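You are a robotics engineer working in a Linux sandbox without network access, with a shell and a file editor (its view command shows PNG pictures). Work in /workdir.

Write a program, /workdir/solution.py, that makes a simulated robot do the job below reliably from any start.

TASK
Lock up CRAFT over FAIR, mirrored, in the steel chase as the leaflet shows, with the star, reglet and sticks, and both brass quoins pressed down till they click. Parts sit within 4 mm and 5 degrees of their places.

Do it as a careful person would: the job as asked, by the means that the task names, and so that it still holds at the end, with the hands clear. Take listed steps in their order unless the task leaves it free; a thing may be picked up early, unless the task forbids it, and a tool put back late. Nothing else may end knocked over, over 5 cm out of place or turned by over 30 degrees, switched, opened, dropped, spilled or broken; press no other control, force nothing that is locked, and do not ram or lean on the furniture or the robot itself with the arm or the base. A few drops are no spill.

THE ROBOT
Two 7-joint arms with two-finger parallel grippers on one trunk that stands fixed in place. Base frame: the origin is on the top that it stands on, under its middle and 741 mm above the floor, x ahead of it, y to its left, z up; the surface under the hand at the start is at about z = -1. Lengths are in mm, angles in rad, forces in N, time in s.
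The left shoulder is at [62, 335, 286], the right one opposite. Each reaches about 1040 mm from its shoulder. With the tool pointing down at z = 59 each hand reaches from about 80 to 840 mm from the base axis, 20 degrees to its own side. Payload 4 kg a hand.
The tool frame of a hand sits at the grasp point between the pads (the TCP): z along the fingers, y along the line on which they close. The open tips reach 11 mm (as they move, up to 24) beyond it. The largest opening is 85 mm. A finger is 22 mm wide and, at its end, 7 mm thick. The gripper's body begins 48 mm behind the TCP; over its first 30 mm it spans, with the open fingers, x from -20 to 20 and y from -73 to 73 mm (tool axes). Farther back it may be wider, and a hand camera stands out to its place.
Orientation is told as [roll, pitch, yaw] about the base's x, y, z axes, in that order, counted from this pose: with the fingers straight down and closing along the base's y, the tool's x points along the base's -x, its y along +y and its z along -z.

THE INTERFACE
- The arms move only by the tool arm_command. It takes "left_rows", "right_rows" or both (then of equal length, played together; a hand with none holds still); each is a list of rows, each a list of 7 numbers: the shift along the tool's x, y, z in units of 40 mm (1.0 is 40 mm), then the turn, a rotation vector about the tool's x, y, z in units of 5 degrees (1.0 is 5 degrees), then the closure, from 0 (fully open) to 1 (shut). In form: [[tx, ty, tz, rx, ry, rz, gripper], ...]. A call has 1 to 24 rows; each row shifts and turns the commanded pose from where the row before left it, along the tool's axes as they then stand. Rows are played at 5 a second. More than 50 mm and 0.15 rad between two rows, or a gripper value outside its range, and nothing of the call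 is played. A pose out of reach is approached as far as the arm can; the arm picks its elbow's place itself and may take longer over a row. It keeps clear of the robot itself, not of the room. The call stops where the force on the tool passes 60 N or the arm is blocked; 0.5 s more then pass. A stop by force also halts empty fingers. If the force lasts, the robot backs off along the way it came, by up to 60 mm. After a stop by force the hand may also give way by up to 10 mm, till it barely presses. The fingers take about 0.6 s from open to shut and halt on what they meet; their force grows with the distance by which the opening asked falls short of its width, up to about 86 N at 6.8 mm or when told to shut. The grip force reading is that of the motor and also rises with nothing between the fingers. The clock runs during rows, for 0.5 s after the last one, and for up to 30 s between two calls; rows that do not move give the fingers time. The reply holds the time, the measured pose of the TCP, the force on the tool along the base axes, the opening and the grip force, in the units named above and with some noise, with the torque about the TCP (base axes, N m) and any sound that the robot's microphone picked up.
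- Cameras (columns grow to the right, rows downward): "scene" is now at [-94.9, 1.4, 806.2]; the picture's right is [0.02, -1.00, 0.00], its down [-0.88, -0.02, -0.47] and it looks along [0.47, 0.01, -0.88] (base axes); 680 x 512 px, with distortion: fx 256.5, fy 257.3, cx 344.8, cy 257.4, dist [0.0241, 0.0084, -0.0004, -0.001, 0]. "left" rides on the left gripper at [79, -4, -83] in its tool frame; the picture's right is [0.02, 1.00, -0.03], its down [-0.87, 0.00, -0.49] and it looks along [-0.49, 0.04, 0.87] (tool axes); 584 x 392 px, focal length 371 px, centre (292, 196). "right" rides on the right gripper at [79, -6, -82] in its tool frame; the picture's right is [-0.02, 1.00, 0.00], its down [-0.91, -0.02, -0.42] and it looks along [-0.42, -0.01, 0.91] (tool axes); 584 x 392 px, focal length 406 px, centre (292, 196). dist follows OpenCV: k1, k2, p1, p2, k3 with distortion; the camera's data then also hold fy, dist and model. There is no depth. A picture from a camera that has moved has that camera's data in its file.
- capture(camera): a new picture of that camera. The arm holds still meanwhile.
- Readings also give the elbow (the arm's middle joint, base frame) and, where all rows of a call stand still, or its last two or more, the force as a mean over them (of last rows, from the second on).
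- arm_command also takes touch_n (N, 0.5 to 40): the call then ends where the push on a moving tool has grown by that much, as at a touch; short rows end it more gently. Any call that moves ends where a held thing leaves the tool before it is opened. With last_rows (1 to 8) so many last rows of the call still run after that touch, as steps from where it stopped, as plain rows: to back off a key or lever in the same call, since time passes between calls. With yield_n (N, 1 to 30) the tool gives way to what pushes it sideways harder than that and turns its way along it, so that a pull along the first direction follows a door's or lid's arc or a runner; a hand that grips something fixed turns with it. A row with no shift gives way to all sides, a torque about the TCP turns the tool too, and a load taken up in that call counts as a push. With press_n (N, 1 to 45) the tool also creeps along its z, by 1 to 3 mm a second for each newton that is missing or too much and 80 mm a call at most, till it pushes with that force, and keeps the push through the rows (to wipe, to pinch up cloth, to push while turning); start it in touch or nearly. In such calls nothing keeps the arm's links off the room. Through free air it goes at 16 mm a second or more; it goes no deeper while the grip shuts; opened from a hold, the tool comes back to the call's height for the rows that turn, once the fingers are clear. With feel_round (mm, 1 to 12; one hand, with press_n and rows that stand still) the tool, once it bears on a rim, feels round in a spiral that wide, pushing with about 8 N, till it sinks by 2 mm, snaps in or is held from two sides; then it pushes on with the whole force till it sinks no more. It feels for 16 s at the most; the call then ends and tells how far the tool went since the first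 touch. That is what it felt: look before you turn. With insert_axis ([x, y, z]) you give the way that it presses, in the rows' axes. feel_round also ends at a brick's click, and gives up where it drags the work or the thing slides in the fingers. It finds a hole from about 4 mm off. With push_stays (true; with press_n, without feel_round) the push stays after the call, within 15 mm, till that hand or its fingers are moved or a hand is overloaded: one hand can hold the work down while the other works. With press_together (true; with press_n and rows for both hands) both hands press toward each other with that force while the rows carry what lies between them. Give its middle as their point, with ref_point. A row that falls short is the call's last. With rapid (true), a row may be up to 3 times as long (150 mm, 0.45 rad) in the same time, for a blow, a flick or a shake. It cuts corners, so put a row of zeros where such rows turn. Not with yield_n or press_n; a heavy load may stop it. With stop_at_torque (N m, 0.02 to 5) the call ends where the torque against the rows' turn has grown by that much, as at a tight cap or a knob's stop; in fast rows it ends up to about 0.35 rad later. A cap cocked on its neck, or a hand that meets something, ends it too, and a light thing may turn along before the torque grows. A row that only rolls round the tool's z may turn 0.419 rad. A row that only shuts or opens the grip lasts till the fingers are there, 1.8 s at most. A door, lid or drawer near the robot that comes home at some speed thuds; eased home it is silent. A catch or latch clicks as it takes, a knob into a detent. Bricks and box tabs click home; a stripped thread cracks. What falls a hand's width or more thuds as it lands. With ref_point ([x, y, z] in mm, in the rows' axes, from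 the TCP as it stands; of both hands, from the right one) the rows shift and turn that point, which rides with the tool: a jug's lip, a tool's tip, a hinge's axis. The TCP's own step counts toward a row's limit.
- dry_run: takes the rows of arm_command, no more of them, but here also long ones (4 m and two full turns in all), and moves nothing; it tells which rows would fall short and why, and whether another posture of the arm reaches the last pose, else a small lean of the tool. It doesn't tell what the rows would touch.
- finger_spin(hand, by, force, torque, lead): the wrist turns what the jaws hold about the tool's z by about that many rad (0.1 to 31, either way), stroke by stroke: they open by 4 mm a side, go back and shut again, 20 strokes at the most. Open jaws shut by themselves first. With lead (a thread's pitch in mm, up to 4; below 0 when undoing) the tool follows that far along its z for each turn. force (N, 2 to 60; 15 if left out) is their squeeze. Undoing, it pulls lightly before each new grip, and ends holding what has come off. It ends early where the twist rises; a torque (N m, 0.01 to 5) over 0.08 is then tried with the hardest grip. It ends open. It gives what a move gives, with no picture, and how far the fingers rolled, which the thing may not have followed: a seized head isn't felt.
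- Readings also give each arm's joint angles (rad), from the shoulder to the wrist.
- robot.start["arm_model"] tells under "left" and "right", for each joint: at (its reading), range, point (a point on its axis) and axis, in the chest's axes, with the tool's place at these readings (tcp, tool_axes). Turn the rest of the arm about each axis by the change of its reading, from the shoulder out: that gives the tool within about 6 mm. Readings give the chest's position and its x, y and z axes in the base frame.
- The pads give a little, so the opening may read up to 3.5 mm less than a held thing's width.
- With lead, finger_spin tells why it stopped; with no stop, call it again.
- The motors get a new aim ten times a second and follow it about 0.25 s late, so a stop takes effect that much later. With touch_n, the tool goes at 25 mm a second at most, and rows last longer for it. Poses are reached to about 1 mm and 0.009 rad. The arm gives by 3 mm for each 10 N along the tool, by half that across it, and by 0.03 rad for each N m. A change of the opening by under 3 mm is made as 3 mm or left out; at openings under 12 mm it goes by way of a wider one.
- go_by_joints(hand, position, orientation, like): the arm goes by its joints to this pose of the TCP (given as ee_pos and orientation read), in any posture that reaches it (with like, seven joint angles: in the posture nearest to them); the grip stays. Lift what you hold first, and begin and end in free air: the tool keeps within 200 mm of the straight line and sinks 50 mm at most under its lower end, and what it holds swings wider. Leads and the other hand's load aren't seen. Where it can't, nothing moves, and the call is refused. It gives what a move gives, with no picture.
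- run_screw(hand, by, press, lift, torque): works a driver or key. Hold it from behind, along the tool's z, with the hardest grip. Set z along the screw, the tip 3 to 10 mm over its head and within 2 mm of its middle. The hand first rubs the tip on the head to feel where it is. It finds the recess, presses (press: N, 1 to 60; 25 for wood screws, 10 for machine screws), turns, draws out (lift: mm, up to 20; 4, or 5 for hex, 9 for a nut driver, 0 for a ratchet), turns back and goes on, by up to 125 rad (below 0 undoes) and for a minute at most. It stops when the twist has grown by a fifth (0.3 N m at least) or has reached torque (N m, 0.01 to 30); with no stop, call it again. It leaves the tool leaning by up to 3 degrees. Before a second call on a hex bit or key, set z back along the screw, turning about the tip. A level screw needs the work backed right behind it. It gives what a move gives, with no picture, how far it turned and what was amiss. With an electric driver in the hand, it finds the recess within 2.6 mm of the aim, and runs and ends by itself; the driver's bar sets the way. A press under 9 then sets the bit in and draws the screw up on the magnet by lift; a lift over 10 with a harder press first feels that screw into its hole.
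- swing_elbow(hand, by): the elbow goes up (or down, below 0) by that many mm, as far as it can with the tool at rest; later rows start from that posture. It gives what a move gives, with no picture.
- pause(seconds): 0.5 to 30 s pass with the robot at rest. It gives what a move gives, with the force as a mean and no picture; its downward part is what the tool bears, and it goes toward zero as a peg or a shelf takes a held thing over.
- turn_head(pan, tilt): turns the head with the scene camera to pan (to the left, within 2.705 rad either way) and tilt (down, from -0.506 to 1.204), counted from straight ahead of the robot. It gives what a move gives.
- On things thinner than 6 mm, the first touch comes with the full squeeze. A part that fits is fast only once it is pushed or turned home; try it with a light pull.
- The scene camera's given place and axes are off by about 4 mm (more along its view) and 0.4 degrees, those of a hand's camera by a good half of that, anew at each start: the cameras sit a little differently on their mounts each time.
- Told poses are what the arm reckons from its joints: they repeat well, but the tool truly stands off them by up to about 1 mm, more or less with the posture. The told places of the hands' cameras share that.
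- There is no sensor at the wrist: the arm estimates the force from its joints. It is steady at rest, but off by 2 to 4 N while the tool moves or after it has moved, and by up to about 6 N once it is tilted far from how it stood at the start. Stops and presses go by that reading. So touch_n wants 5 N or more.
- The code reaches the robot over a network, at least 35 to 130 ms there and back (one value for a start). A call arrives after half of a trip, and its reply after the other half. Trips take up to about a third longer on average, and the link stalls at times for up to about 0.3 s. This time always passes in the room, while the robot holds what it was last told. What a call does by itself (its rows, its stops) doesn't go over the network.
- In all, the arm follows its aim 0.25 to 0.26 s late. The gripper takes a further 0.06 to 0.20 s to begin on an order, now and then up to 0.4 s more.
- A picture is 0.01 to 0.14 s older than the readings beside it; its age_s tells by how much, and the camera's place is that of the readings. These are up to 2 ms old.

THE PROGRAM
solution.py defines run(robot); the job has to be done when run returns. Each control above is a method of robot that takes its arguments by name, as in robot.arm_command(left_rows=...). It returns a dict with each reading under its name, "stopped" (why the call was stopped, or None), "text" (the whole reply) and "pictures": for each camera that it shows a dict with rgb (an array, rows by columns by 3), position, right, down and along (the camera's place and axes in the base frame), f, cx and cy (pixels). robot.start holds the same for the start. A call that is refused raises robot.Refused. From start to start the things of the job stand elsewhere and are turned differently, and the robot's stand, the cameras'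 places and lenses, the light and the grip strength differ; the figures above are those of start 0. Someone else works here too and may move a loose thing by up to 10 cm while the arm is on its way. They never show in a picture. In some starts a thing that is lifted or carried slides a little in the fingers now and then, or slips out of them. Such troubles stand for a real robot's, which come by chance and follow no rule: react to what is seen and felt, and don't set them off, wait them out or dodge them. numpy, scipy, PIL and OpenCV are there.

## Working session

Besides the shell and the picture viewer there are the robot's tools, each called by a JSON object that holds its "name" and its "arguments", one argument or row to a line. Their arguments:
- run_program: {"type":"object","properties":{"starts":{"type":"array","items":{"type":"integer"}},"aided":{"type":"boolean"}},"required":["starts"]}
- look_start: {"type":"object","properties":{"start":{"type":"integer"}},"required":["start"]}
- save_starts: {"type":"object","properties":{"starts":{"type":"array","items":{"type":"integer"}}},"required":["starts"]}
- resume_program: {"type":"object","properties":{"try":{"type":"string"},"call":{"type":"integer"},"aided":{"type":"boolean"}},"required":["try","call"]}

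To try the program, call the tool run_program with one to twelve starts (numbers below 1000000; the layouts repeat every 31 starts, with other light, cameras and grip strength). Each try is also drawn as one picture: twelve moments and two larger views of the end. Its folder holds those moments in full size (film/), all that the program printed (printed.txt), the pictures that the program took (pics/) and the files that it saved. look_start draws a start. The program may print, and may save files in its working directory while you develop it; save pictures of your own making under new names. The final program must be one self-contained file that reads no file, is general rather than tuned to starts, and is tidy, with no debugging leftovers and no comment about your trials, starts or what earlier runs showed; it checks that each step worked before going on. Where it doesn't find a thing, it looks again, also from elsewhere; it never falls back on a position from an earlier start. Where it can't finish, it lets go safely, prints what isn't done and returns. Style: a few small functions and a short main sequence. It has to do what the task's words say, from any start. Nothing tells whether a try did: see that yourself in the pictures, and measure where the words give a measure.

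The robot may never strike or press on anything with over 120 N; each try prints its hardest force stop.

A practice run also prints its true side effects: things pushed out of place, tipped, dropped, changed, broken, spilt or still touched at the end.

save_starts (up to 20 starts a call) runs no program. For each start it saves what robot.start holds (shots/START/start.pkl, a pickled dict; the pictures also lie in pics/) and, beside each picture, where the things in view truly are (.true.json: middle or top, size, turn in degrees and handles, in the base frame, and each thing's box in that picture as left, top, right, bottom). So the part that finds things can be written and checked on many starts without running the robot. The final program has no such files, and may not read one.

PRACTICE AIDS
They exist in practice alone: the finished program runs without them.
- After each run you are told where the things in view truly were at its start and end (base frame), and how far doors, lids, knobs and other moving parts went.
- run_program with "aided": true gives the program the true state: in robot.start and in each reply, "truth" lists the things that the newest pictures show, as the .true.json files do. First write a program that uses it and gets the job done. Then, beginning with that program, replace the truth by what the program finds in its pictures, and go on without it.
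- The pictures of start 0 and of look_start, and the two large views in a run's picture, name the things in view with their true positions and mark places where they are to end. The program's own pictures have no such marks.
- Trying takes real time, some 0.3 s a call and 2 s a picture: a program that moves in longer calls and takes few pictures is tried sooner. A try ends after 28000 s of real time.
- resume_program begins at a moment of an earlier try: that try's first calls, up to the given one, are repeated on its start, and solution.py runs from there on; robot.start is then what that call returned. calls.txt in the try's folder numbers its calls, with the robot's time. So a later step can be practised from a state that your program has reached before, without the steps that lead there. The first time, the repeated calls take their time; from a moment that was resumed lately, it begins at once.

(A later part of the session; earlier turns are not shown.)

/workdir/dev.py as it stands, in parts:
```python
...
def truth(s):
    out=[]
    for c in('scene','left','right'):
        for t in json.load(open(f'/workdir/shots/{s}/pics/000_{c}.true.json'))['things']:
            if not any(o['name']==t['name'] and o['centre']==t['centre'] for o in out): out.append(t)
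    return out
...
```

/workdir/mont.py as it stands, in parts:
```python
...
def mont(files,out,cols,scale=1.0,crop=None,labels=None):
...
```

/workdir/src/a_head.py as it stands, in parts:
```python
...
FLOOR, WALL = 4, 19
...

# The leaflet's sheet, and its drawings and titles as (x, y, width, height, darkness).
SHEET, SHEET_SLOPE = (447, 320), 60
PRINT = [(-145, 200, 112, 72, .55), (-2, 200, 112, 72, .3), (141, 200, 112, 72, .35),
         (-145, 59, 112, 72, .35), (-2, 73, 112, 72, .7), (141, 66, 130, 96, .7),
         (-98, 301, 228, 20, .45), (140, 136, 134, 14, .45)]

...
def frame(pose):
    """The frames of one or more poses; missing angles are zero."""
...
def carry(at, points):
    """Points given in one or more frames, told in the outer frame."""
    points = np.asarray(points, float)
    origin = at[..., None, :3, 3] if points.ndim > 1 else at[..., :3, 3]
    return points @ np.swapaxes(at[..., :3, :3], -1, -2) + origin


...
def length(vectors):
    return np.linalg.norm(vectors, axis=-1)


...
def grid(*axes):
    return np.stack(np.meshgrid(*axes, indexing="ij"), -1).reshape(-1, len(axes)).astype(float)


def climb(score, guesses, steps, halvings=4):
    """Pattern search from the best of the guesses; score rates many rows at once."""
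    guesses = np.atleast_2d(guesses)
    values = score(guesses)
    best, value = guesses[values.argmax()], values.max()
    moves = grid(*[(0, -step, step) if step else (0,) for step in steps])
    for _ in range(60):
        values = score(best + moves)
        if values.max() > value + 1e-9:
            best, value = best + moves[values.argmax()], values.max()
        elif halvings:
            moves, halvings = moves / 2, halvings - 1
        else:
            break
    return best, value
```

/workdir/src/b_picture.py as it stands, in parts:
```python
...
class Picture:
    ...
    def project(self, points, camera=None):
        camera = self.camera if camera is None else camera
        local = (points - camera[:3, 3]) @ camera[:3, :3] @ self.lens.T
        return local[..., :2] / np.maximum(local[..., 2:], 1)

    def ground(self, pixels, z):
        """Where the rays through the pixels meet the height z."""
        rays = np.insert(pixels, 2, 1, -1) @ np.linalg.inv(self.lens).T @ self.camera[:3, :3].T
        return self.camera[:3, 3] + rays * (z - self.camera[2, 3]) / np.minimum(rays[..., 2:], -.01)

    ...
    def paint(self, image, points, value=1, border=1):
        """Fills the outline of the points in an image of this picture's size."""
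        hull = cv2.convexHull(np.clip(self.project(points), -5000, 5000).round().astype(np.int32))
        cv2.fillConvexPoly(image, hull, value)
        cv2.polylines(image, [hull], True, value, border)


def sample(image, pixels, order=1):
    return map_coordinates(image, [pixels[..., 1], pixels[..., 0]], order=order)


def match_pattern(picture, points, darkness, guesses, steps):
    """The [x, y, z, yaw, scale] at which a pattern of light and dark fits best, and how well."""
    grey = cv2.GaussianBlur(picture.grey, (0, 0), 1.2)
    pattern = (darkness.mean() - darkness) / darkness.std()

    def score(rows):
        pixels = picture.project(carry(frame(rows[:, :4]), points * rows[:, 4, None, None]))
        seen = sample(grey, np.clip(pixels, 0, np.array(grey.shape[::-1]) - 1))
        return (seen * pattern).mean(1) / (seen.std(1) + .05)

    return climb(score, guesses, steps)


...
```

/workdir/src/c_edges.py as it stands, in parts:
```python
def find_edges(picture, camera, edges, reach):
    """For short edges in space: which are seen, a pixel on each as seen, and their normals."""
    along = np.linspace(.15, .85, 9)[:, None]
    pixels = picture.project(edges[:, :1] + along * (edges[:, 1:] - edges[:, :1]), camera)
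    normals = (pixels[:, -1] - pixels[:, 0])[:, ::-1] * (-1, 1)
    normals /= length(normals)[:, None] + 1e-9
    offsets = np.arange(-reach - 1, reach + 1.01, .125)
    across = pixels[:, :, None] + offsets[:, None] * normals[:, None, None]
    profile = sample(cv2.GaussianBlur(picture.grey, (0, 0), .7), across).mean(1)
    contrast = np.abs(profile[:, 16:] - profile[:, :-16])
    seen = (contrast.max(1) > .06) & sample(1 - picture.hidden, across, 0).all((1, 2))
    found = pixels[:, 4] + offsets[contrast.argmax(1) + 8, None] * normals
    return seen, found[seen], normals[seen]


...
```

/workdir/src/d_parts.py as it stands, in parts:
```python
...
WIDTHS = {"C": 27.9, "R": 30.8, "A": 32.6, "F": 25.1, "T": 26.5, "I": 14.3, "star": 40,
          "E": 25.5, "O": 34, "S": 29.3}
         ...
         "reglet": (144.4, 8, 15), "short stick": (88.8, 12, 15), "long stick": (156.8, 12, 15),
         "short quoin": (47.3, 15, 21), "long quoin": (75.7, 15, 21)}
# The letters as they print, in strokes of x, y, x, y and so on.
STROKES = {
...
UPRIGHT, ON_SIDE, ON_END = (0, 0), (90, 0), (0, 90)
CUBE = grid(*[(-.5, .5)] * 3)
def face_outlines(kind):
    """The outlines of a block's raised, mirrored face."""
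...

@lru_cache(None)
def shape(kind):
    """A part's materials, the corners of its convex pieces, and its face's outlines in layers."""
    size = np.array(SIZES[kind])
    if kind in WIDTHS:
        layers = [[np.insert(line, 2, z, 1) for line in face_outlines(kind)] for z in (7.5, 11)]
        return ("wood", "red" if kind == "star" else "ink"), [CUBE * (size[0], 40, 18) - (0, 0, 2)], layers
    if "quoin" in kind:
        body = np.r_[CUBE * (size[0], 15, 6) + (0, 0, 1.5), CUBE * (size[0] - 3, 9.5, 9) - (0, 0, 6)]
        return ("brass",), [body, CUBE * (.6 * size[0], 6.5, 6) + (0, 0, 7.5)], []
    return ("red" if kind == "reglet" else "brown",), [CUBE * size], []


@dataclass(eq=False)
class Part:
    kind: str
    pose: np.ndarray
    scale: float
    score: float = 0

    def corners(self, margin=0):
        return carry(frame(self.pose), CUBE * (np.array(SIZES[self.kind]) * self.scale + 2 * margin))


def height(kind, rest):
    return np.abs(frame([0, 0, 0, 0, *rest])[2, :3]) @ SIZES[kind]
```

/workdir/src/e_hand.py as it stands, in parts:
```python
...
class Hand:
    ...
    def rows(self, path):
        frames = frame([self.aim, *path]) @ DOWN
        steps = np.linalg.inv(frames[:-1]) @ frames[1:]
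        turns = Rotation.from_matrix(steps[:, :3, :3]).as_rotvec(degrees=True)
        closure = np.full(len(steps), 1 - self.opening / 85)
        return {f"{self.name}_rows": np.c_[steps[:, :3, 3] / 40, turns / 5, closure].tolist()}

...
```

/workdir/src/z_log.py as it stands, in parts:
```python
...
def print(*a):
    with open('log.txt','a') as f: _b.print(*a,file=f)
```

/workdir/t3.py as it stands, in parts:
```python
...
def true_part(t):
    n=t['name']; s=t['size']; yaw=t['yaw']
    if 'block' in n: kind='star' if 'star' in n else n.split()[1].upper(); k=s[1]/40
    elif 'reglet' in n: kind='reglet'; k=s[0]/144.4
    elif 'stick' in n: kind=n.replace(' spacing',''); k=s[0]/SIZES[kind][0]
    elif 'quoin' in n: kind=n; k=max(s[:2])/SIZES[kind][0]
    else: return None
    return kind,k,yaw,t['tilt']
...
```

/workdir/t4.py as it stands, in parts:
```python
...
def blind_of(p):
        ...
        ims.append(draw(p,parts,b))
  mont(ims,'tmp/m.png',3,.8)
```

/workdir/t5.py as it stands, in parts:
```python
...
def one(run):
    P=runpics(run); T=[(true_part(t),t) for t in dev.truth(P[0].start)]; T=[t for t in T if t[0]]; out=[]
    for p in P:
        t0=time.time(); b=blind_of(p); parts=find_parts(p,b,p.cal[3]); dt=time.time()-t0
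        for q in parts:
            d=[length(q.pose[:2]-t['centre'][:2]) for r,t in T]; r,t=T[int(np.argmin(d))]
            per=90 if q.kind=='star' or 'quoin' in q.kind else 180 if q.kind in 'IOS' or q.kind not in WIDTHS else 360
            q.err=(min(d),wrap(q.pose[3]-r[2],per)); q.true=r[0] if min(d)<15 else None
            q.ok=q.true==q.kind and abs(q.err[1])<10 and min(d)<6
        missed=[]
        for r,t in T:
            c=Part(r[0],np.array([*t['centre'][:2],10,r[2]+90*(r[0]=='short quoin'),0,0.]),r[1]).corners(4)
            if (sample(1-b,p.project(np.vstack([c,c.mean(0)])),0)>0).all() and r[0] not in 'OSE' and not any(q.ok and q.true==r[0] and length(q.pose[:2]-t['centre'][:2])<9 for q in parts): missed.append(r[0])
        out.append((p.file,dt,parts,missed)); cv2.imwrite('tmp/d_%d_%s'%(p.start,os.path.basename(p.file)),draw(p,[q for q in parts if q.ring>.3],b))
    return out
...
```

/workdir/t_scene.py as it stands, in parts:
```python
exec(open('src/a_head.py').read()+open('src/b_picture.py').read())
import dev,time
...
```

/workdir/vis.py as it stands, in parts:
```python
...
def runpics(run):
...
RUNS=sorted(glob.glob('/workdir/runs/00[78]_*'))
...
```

```bash
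cd /workdir && python3 - <<'EOF'
s=open('src/d_parts.py').read()
a=s.index('SIZES = '); b=s.index('# The letters')
s=s[:a]+'''# The bodies, whose middles are the parts' origins; faces and ribs stand on top of them.
SIZES = {**{kind: (width, 40, 18) for kind, width in WIDTHS.items()},
         "reglet": (144.4, 8, 15), "short stick": (88.8, 12, 15), "long stick": (156.8, 12, 15),
         "short quoin": (47.3, 15, 15), "long quoin": (75.7, 15, 15)}
SPARE = ("E", "O", "S")
'''+s[b:]
a=s.index('@lru_cache(None)\ndef shape')
s=s[:a]+'''@lru_cache(None)
def shape(kind):
    """A part's materials, the corners of its convex pieces, and its face's outlines in layers."""
    size = SIZES[kind]
    if kind in WIDTHS:
        layers = [[np.insert(line, 2, z, 1) for line in face_outlines(kind)] for z in (9.5, 13)]
        return ("wood", "red" if kind == "star" else "ink"), [CUBE * size], layers
    if "quoin" in kind:
        wedge = np.r_[CUBE * (size[0], 15, 6) + (0, 0, 4.5), CUBE * (size[0] - 3, 9.5, 15)]
        return ("brass",), [wedge, CUBE * (.6 * size[0], 6.5, 6) + (0, 0, 10.5)], []
    return ("red" if kind == "reglet" else "brown",), [CUBE * size], []


def bounds(kind):
    """The corners of the box round a part, from the lowest to the highest."""
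    crest = 4 if kind in WIDTHS else 6 if "quoin" in kind else 0
    return CUBE * SIZES[kind] + (CUBE + .5) * (0, 0, crest)


def resting_height(kind, rest):
    return -carry(frame([0, 0, 0, 0, *rest]), bounds(kind))[:, 2].min()


@dataclass(eq=False)
class Part:
    """A thing as it was seen; sure tells that it was wholly in view and fitted well."""
    kind: str
    pose: np.ndarray
    scale: float
    score: float = 0
    sure: bool = False

    def corners(self, margin=0):
        return carry(frame(self.pose), bounds(self.kind) * self.scale + 2 * margin * CUBE)


'''
open('src/d_parts.py','w').write(s)

s=open('src/a_head.py').read()
a=s.index('def climb')
s=s[:a]+'''def climb(score, best, steps, halvings=4):
    """Pattern search from a guess; score rates many rows at once."""
    moves = grid(*[(0, -step, step) if step else (0,) for step in steps])
    for _ in range(60):
        values = score(best + moves)
        best = best + moves[values.argmax()]
        if values.argmax() == 0:
            if not halvings:
                break
            moves, halvings = moves / 2, halvings - 1
    return best, values.max()


'''
s=s.replace("(-98, 301, 228, 20, .45), (140, 136, 134, 14, .45)]","(-98, 301, 228, 20, .45), (140, 136, 134, 14, .45),\n         (0, 160, *SHEET, -.3), (0, 335, 500, 30, .5)]").replace("its drawings and titles as","its drawings, titles and border as")
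open('src/a_head.py','w').write(s)

s=open('src/b_picture.py').read()
a=s.index('def match_pattern')
s=s[:a]+'''def blurred(image, sigma):
    return cv2.GaussianBlur(image, (0, 0), sigma)


def filtered(image, operation, span):
    return cv2.morphologyEx(image, operation, np.ones((int(span) | 1,) * 2))


def ramp(values, low, high):
    return np.clip((values - low) / (high - low), 0, 1)


# ---------------------------------------------------------------- seeing the chase and the leaflet

def match_pattern(picture, grey, points, darkness, guesses):
    """The [x, y, z, yaw, scale] at which a pattern of light and dark fits best, and how well."""
    grey, pattern = blurred(grey, 1.2), (darkness.mean() - darkness) / darkness.std()

    def score(rows):
        pixels = picture.project(carry(frame(rows[:, :4]), points * rows[:, 4, None, None]))
        seen = sample(grey, np.clip(pixels, 0, np.array(grey.shape[::-1]) - 1))
        return (seen * pattern).mean(1) / (seen.std(1) + .05)

    return max((climb(score, guess, (8, 8, 0, 4, .03))
                for guess in guesses[np.argsort(-score(guesses))[:8]]), key=lambda found: found[1])


def spot_chase(picture, guesses):
    """The chase as a dark oblong on the light table; the guesses are for its middle."""
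    for spacing in (14, 3.5):
        points = grid(np.arange(-126, 127, spacing), np.arange(-98, 99, spacing), [FLOOR])
        dark = (np.abs(points[:, :2]) < (109, 81)).all(1).astype(float)
        guesses, score = match_pattern(picture, picture.grey, points, dark, np.atleast_2d(guesses))
    return guesses, score


def spot_leaflet(picture, chase):
    """The middle of the leaflet's lower edge; it faces one of the long sides of the chase."""
    flat = grid(np.arange(-246, 247, 12), np.arange(4, 341, 12), [0])
    dark = sum(shade * ramp(np.array([w, h]) / 2 - np.abs(flat[:, :2] - (x, y)), -6, 6).prod(1)
               for x, y, w, h, shade in PRINT)
    guesses = [[*carry(frame([*chase[:3], yaw]), [x, y, 0]), yaw + turn, .93]
               for yaw in (chase[3], chase[3] + 180)
               for x, y, turn in grid(range(-140, 141, 20), range(110, 291, 20), range(-24, 25, 8))]
    detail = picture.grey - blurred(picture.grey, 8)
    evened = .3 * detail / (np.sqrt(blurred(detail ** 2, 8)) + .05)
    return match_pattern(picture, evened, carry(frame([0, 0, 0, 0, SHEET_SLOPE]), flat), dark,
                         np.array(guesses))


'''
open('src/b_picture.py','w').write(s)
s=open('src/c_edges.py').read().replace('cv2.GaussianBlur(picture.grey, (0, 0), .7)','blurred(picture.grey, .7)'); open('src/c_edges.py','w').write(s)
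EOF
cat > src/d_see.py <<'EOF'
# ---------------------------------------------------------------- seeing parts

def outline_map(image, seen, blur):
    """A map whose sum over a shape is the length of outline along which the image rises inward."""
    slope = np.array(np.gradient(blurred(image, blur) - blurred(image, 3 * blur))) * blur
    slope *= seen / (blurred(filtered(np.hypot(*slope), cv2.MORPH_DILATE, 4 * blur), blur) + .012)
    return np.float32(-np.gradient(slope[0], axis=0) - np.gradient(slope[1], axis=1))


@lru_cache(2)
def layers(picture):
    """Logarithms of the colours; how much each pixel stands out from the ground around it;
    and how red and how brassy it is."""
    per_mm = picture.lens[0, 0] / picture.camera[2, 3]
    r, g, b = np.moveaxis(np.log(blurred(picture.rgb, 1) + 8), -1, 0)
    red, warm = (t - filtered(blurred(t, 1.5), cv2.MORPH_OPEN, 70 * per_mm) for t in (r - g, r - b))
    dark = ramp(filtered(g, cv2.MORPH_BLACKHAT, 60 * per_mm), .1, .7)
    return np.float32([*np.moveaxis(np.log(blurred(picture.rgb, .5) + 12), -1, 0),
                       np.maximum(ramp(warm, .13, .35), .7 * dark),
                       ramp(2 * red - warm, .15, .4), ramp(warm - 2 * red, .1, .35)])


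class Patch:
    """A square of a picture about a point, with pixels of a given size, to try parts against."""

    def __init__(self, picture, point, pixel):
        depth = max(60, (point - picture.camera[:3, 3]) @ picture.camera[:3, 2])
        zoom, half, crop = depth / picture.lens[0, 0] / pixel, int(150 / pixel), np.eye(3)
        crop[:2] = np.c_[np.eye(2) * zoom, half - zoom * picture.project(point)]
        self.view, self.pixel = crop @ picture.lens @ np.linalg.inv(picture.camera)[:3], pixel
        self.eye, size = picture.camera[:3, 3], (2 * half, 2 * half)
        self.seen = cv2.warpAffine(np.float32(1 - picture.hidden), crop[:2], size)
        r, g, b, stands, red, brassy = (
            cv2.warpAffine(layer, crop[:2], size, borderMode=cv2.BORDER_REPLICATE)
            for layer in layers(picture))
        body, ruddy, ink = (outline_map(image, self.seen, max(1, zoom, .7 / pixel)) * pixel
                            for image in (r - b - .3 * g, r - g, -g - .7 * (r - b)))
        area = .05 * pixel ** 2 * self.seen
        self.maps = {"ink": ink, "wood": body + area * (2 * stands * (1 - .2 * brassy) - 1),
                     "red": ruddy + area * (2 * stands * (.6 + .4 * red) - 1),
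                     "brown": body + area * (2 * stands * (1 - .5 * red - .3 * brassy) - 1),
                     "brass": body + area * (2 * stands * (.7 + .4 * brassy - .4 * red) - 1)}

    def scores(self, kind, at, slack):
        """How well outline and colour of a part fit, for each shift by up to slack pixels."""
        def flat(points):
            local = points @ view[:, :3].T + view[:, 3]
            return np.int32((local[:, :2] / local[:, 2:] - slack) * 16)

        (materials, pieces, face), view = shape(kind), self.view @ at
        masks = np.zeros((2, *np.subtract(self.seen.shape, 2 * slack)), np.uint8)
        for piece in pieces:
            cv2.fillConvexPoly(masks[0], cv2.convexHull(flat(piece)), 1, shift=4)
        for layer in face:
            cv2.fillPoly(masks[1], [flat(line) for line in layer], 1, shift=4)
        if (self.eye - at[:3, 3]) @ at[:3, 2] < 0:
            masks[1] &= ~masks[0]
        masks[0] |= masks[1]
        total = np.zeros((2 * slack + 1,) * 2)
        for mask, material in zip(masks, materials):
            x, y, w, h = cv2.boundingRect(mask)
            if w:
                mask, window = mask[y:y + h, x:x + w], np.s_[y:y + h + 2 * slack, x:x + w + 2 * slack]
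                lines, _ = cv2.findContours(mask, cv2.RETR_LIST, cv2.CHAIN_APPROX_TC89_L1)
                due = .25 * self.pixel * sum(cv2.arcLength(line, True) for line in lines) / int(mask.sum())
                total += cv2.matchTemplate(self.maps[material][window] - due * self.seen[window],
                                           np.float32(mask), cv2.TM_CCORR)
        return total

    def slide(self, kind, pose, scale, slack):
        """The part, slid on its level to where it fits best."""
        scores = self.scores(kind, frame(pose) * [scale, scale, scale, 1], slack)
        u, v, w = self.view @ [*pose[:3], 1]
        row, column = np.unravel_index(scores.argmax(), scores.shape)
        level = np.c_[self.view[:, :2], self.view[:, 2:] @ [pose[2], 1]]
        x, y, w = np.linalg.solve(level, [u / w + column - slack, v / w + row - slack, 1])
        return Part(kind, np.array([x / w, y / w, *pose[2:]]), scale, scores.max())

    def refine(self, part, scale):
        """The part, slid, turned and sized till it fits best; spare letters have sizes of their own."""
        def varied(turn, size):
            other = self.slide(part.kind, part.pose + [0, 0, 0, turn, 0, 0], size, 8)
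            other.score -= (300 if part.kind in SPARE else 2000) * (size / scale - 1) ** 2
            return other

        part = varied(0, scale)
        for turn, grow in ((4, 0), (0, .05), (2, 0), (0, .03), (1, 0), (0, .015), (.5, 0)):
            part = best_of(part, varied(turn, part.scale + grow), varied(-turn, part.scale - grow))
        return part


def best_of(*parts):
    return max(parts, key=lambda part: part.score)


def identify(picture, point, choices, scale):
    """The part that best explains the picture near a point; choices are (kind, rest)."""
    rough, patch = [], Patch(picture, point, 1.8)
    for kind, rest in choices:
        yaws, slack = (range(0, 180, 5), 32) if SIZES[kind][0] > 80 else (range(0, 360, 12), 14)
        poses = grid(*zip(point[:2]), [resting_height(kind, rest) * scale], yaws, *zip(rest))
        rough += [best_of(*(patch.slide(kind, pose, scale, slack) for pose in half))
                  for half in np.split(poses, 2)]
    patch = Patch(picture, point, .6)
    fine = [patch.refine(part, scale) for part in sorted(rough, key=lambda part: -part.score)[:9]]
    part = best_of(*fine); part.second=min([(f.kind,round(float(part.score-f.score))) for f in fine if f.kind!=part.kind],key=lambda f:f[1]) #DEV
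    return best_of(*fine)


def in_clear_view(picture, part):
    """Whether the part is wholly in view, with the table around it."""
    ring = np.zeros_like(picture.hidden)
    picture.paint(ring, part.corners(6))
    picture.paint(ring, part.corners(2), 0)
    pixels = picture.project(part.corners(3))
    if (pixels < 0).any() or (pixels > ring.shape[::-1]).any() or picture.hidden[ring > 0].mean() > .15:
        return False
    r, _, b = layers(picture)[:3]
    return np.median((r - b)[ring > 0]) < .6


def find_parts(picture, known, choices, scale):
    """What lies in the picture apart from the known parts."""
    per_mm, (r, _, b, stands) = picture.lens[0, 0] / picture.camera[2, 3], layers(picture)[:4]
    floor = filtered(r - b + picture.hidden, cv2.MORPH_OPEN, 70 * per_mm) * (1 - picture.hidden)
    marks = (stands * (1 - picture.hidden) * (filtered(floor, cv2.MORPH_DILATE, 20 * per_mm) < .6)
             * (length(picture.ground(np.dstack(np.indices(r.shape)[::-1]), 0) - picture.camera[:3, 3]) < 650))
    marks, found = filtered(marks, cv2.MORPH_OPEN, 4 * per_mm), []
    for _ in range(20):
        for part in known + found:
            picture.paint(marks, part.corners(6), 0)
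        _, most, _, pixel = cv2.minMaxLoc(blurred(marks, 10 * per_mm))
        if most < .2:
            break
        point = picture.ground(np.array(pixel), 10)
        part = identify(picture, point, choices, scale)
        if length(part.pose[:2] - point[:2]) > 20:
            part = best_of(part, identify(picture, part.pose[:3], choices, scale))
        if part.score > 45 and not any(overlap(part, other) for other in known + found):
            part.sure = part.score > 65 and in_clear_view(picture, part)
            found.append(part)
        else:
            cv2.circle(marks, pixel, int(22 * per_mm), 0, -1)
    return found


def overlap(a, b):
    hulls = [cv2.convexHull(np.float32(part.corners(-1)[:, :2])) for part in (a, b)]
    return cv2.intersectConvexConvex(*hulls)[0] > 20


USUAL = ([(kind, UPRIGHT) for kind in SIZES] + [("short quoin", ON_SIDE), ("long quoin", ON_SIDE)]
         + [(kind, rest) for kind in "EO" for rest in (ON_SIDE, ON_END)])


EOF
python3 - <<'EOF'
s=open('/workdir/t5.py').read()
s=s.replace("parts=find_parts(p,b,p.cal[3])","p.hidden=b; parts=find_parts(p,[],USUAL,p.cal[3])").replace("        for q in parts:\n            d=","        for q in parts:\n            q.quality=q.score/100; q.ring=1; q.vis=float(q.sure); q.tint=''\n            d=")
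open('/workdir/t5.py','w').write(s)
EOF
export OMP_NUM_THREADS=1 OPENBLAS_NUM_THREADS=1; time timeout 570 python3 t5.py 2>&1 | tail -70
```

```text
time 4.961378133203101 13.079817533493042
251
[[0.66 1.   1.   0.11 0.  ]
 [0.91 1.   1.   0.23 0.  ]
 [1.09 1.   1.   0.46 0.  ]
 [1.69 1.   1.   1.28 0.5 ]
 [2.59 1.   1.   4.47 1.  ]
 [3.63 1.   1.   5.98 3.5 ]]
tart10/pics/026_left.png MISSED ['R']
tart10/pics/030_left.png MISSED ['R']
tart10/pics/037_left.png MISSED ['R']
art10/pics/052_right.png MISSED ['R']
art10/pics/059_right.png MISSED ['R']
art10/pics/062_right.png MISSED ['R']
art10/pics/066_right.png MISSED ['R']
art10/pics/076_right.png MISSED ['reglet']
art10/pics/076_right.png FALSE long stick reglet [ 1.57  1.    5.91 -0.5 ]  ('short stick', 30)
tart10/pics/088_left.png FALSE short stick None [ 1.65  1.   32.94 -0.5 ]  ('long stick', 17)
tart10/pics/091_left.png MISSED ['long stick', 'long quoin']
tart10/pics/091_left.png FALSE long stick long stick [1.65 1.   7.08 0.  ]  ('reglet', 61)
start4/pics/033_left.png MISSED ['long stick']
start4/pics/033_left.png FALSE long stick long stick [2.58 1.   6.08 0.5 ]  ('short stick', 103)
tart4/pics/065_right.png MISSED ['long stick']
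tart4/pics/065_right.png FALSE long stick long stick [1.99 1.   6.33 0.5 ]  ('reglet', 43)
art16/pics/076_right.png MISSED ['F']
tart16/pics/084_left.png FALSE F None [  1.54   1.   165.02 -57.  ]  ('E', 13)
tart16/pics/097_left.png FALSE A None [ 1.27  1.   92.08  0.  ]  ('O', 5)
tart16/pics/097_left.png FALSE F None [  1.27   1.   165.56 -58.  ]  ('E', 16)
start2/pics/029_left.png FALSE long stick long stick [3.27 1.   8.18 0.  ]  ('short stick', 120)
tart2/pics/076_right.png MISSED ['long stick']
tart2/pics/076_right.png FALSE long stick long stick [2.68 1.   6.73 0.5 ]  ('reglet', 82)
start2/pics/084_left.png MISSED ['long quoin']
tart20/pics/086_left.png FALSE A None [  1.23   1.   108.05 104.  ]  ('R', 9)
tart20/pics/093_left.png FALSE A None [  1.74   1.   110.84 -76.5 ]  ('O', 30)
tart28/pics/026_left.png FALSE A A [ 1.86  1.    7.58 -0.5 ]  ('R', 75)
tart28/pics/037_left.png MISSED ['long stick']
tart28/pics/037_left.png FALSE long stick long stick [ 2.74  1.    6.06 -1.  ]  ('short stick', 91)
art28/pics/066_right.png MISSED ['T', 'A']
art28/pics/066_right.png FALSE A A [ 1.45  1.    7.17 -0.5 ]  ('R', 41)
art28/pics/085_right.png MISSED ['F']
start5/pics/025_left.png FALSE long stick long stick [3.08 1.   8.25 0.5 ]  ('reglet', 133)
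start5/pics/029_left.png MISSED ['long stick']
start5/pics/029_left.png FALSE long stick long stick [3.26 1.   8.15 0.  ]  ('short stick', 122)
tart5/pics/058_right.png FALSE short stick None [ 1.63  1.   39.37  0.5 ]  ('long stick', 82)
tart5/pics/061_right.png FALSE long stick long stick [3.12 1.   6.74 0.5 ]  ('short stick', 130)
start5/pics/086_left.png MISSED ['reglet']
start5/pics/086_left.png FALSE reglet reglet [2.52 1.   7.41 0.  ]  ('long stick', 222)
start7/pics/096_left.png MISSED ['I']
C 16 [126. 142. 178. 212.] [12. 28. 39.]
R 33 [ 95. 128. 169. 259.] [28. 44. 72.]
A 32 [100. 133. 180. 253.] [41. 55. 79.]
F 33 [ 89. 117. 167. 208.] [ 7. 11. 18.]
T 9 [130. 141. 163. 193.] [30. 48. 55.]
I 22 [ 89.  96. 126. 176.] [34. 52. 75.]
star 20 [155. 181. 237. 338.] [ 73. 106. 133.]
O 2 [196. 201. 218. 241.] [87. 87. 87.]
reglet 10 [200. 211. 236. 363.] [118. 119. 211.]
short stick 16 [ 97. 102. 133. 213.] [ 5. 26. 58.]
long stick 25 [161. 227. 261. 345.] [ 30.  80. 104.]
short quoin 18 [ 66.  86. 111. 161.] [16. 48. 62.]
long quoin 15 [136. 143. 162. 228.] [23. 36. 80.]
real	5m24.404s
user	10m24.791s
sys	0m3.433s
```

```bash
cd /workdir && python3 - <<'EOF'
s=open('src/d_see.py').read()
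s=s.replace("""            part = best_of(part, varied(turn, part.scale + grow), varied(-turn, part.scale - grow))
""","""            if turn or part.kind in WIDTHS:
                part = best_of(part, varied(turn, part.scale + grow), varied(-turn, part.scale - grow))
""").replace('for kind in "EO" for rest in (ON_SIDE, ON_END)]','for kind in "EO" for rest in (ON_SIDE, ON_END, (180, 0))]')
open('src/d_see.py','w').write(s)
EOF
cat > t6.py <<'EOF'
from t4 import *
ims=[];labs=[]
for a in sys.argv[1:]:
    s,n,kind=a.split(':'); kind=kind.replace('_',' ')
    P=runpics([r for r in RUNS if r.endswith('start'+s)][0]); p=[p for p in P if '/'+n in p.file][0]; p.hidden=blind_of(p)
    T=[t for t in dev.truth(int(s)) if true_part(t) and true_part(t)[0]==kind]
    t=min(T,key=lambda t:length(p.project(np.array([*t['centre'][:2],12.]))-(292,196))); k=p.cal[3]
    pose=np.array([*t['centre'][:2],SIZES[kind][2]/2*k,t['yaw'],0,0]); pa=Patch(p,pose[:3],.6); q=pa.refine(Part(kind,pose,k),k)
    t0=time.time(); r=identify(p,pose[:3],USUAL,k); print(a,round(q.score),q.pose-pose,q.scale/k,'|',r.kind,round(r.score),r.second,time.time()-t0)
    u=p.project(pose[:3]); h=int(p.lens[0,0]/p.camera[2,3]*(60 if kind in WIDTHS else 100))
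    c=lambda im: cv2.resize(cv2.getRectSubPix(np.float32(im),(2*h,2*h),tuple(u)),(170,170),interpolation=cv2.INTER_CUBIC)
    rgb=c(p.rgb[:,:,::-1]); L=layers(p); ims+=[np.clip(rgb*240/rgb.max(),0,255).astype(np.uint8),np.clip(np.dstack([c(L[3]),c(L[3]),c(p.hidden)])*255,0,255).astype(np.uint8)]; labs+=[a,'']
mont(ims,'tmp/m.png',8,1,labels=labs)
EOF
python3 t6.py 10:026:R 10:030:R 10:052:R 10:066:R 10:076:reglet 28:085:F 16:076:F 2:084:long_quoin 28:066:T 10:091:long_quoin 5:025:long_stick 5:058:long_stick
```

```text
10:026:R 17 [-1.9  3.6  0.   3.   0.   0. ] 1.0155147707589232 | E 43 ('T', 4) 0.37123918533325195
10:030:R -30 [-0.67  1.95  0.    1.    0.    0.  ] 1.0 | long stick 34 ('short stick', 7) 0.4010138511657715
10:052:R -34 [-8.01  1.9   0.   -4.    0.    0.  ] 1.0152347755430913 | O 49 ('E', 12) 0.3772881031036377
10:066:R -1 [1.05 2.9  0.   1.   0.   0.  ] 0.9542956733707261 | O 63 ('E', 15) 0.35466480255126953
10:076:reglet 105 [ 0.56  1.95  0.   -0.5   0.    0.  ] 1.0 | long stick 139 ('short stick', 14) 0.3428506851196289
28:085:F 36 [-0.58  0.1   0.   -6.    0.    0.  ] 0.9698502213917793 | long stick 89 ('O', 30) 0.38951587677001953
16:076:F 130 [ 0.05 -0.6   0.   -1.    0.    0.  ] 0.984626280374017 | F 130 ('E', 12) 0.39715027809143066
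2:084:long_quoin 102 [-1.85 -2.43  0.    0.    0.    0.  ] 1.0 | reglet 285 ('long quoin', 154) 0.4218018054962158
28:066:T 177 [-4.24 -6.25  0.   -1.    0.    0.  ] 1.0 | T 177 ('E', 49) 0.36054158210754395
10:091:long_quoin 78 [ 2.52 -1.74  0.    2.5   0.    0.  ] 1.0 | long stick 143 ('long quoin', 24) 0.2827737331390381
5:025:long_stick 166 [ 0.61 -1.24  0.    0.5   0.    0.  ] 1.0 | long stick 181 ('reglet', 13) 0.4290170669555664
5:058:long_stick 142 [-0.62  7.73  0.    0.5   0.    0.  ] 1.0 | long stick 164 ('short stick', 70) 0.40563035011291504
```

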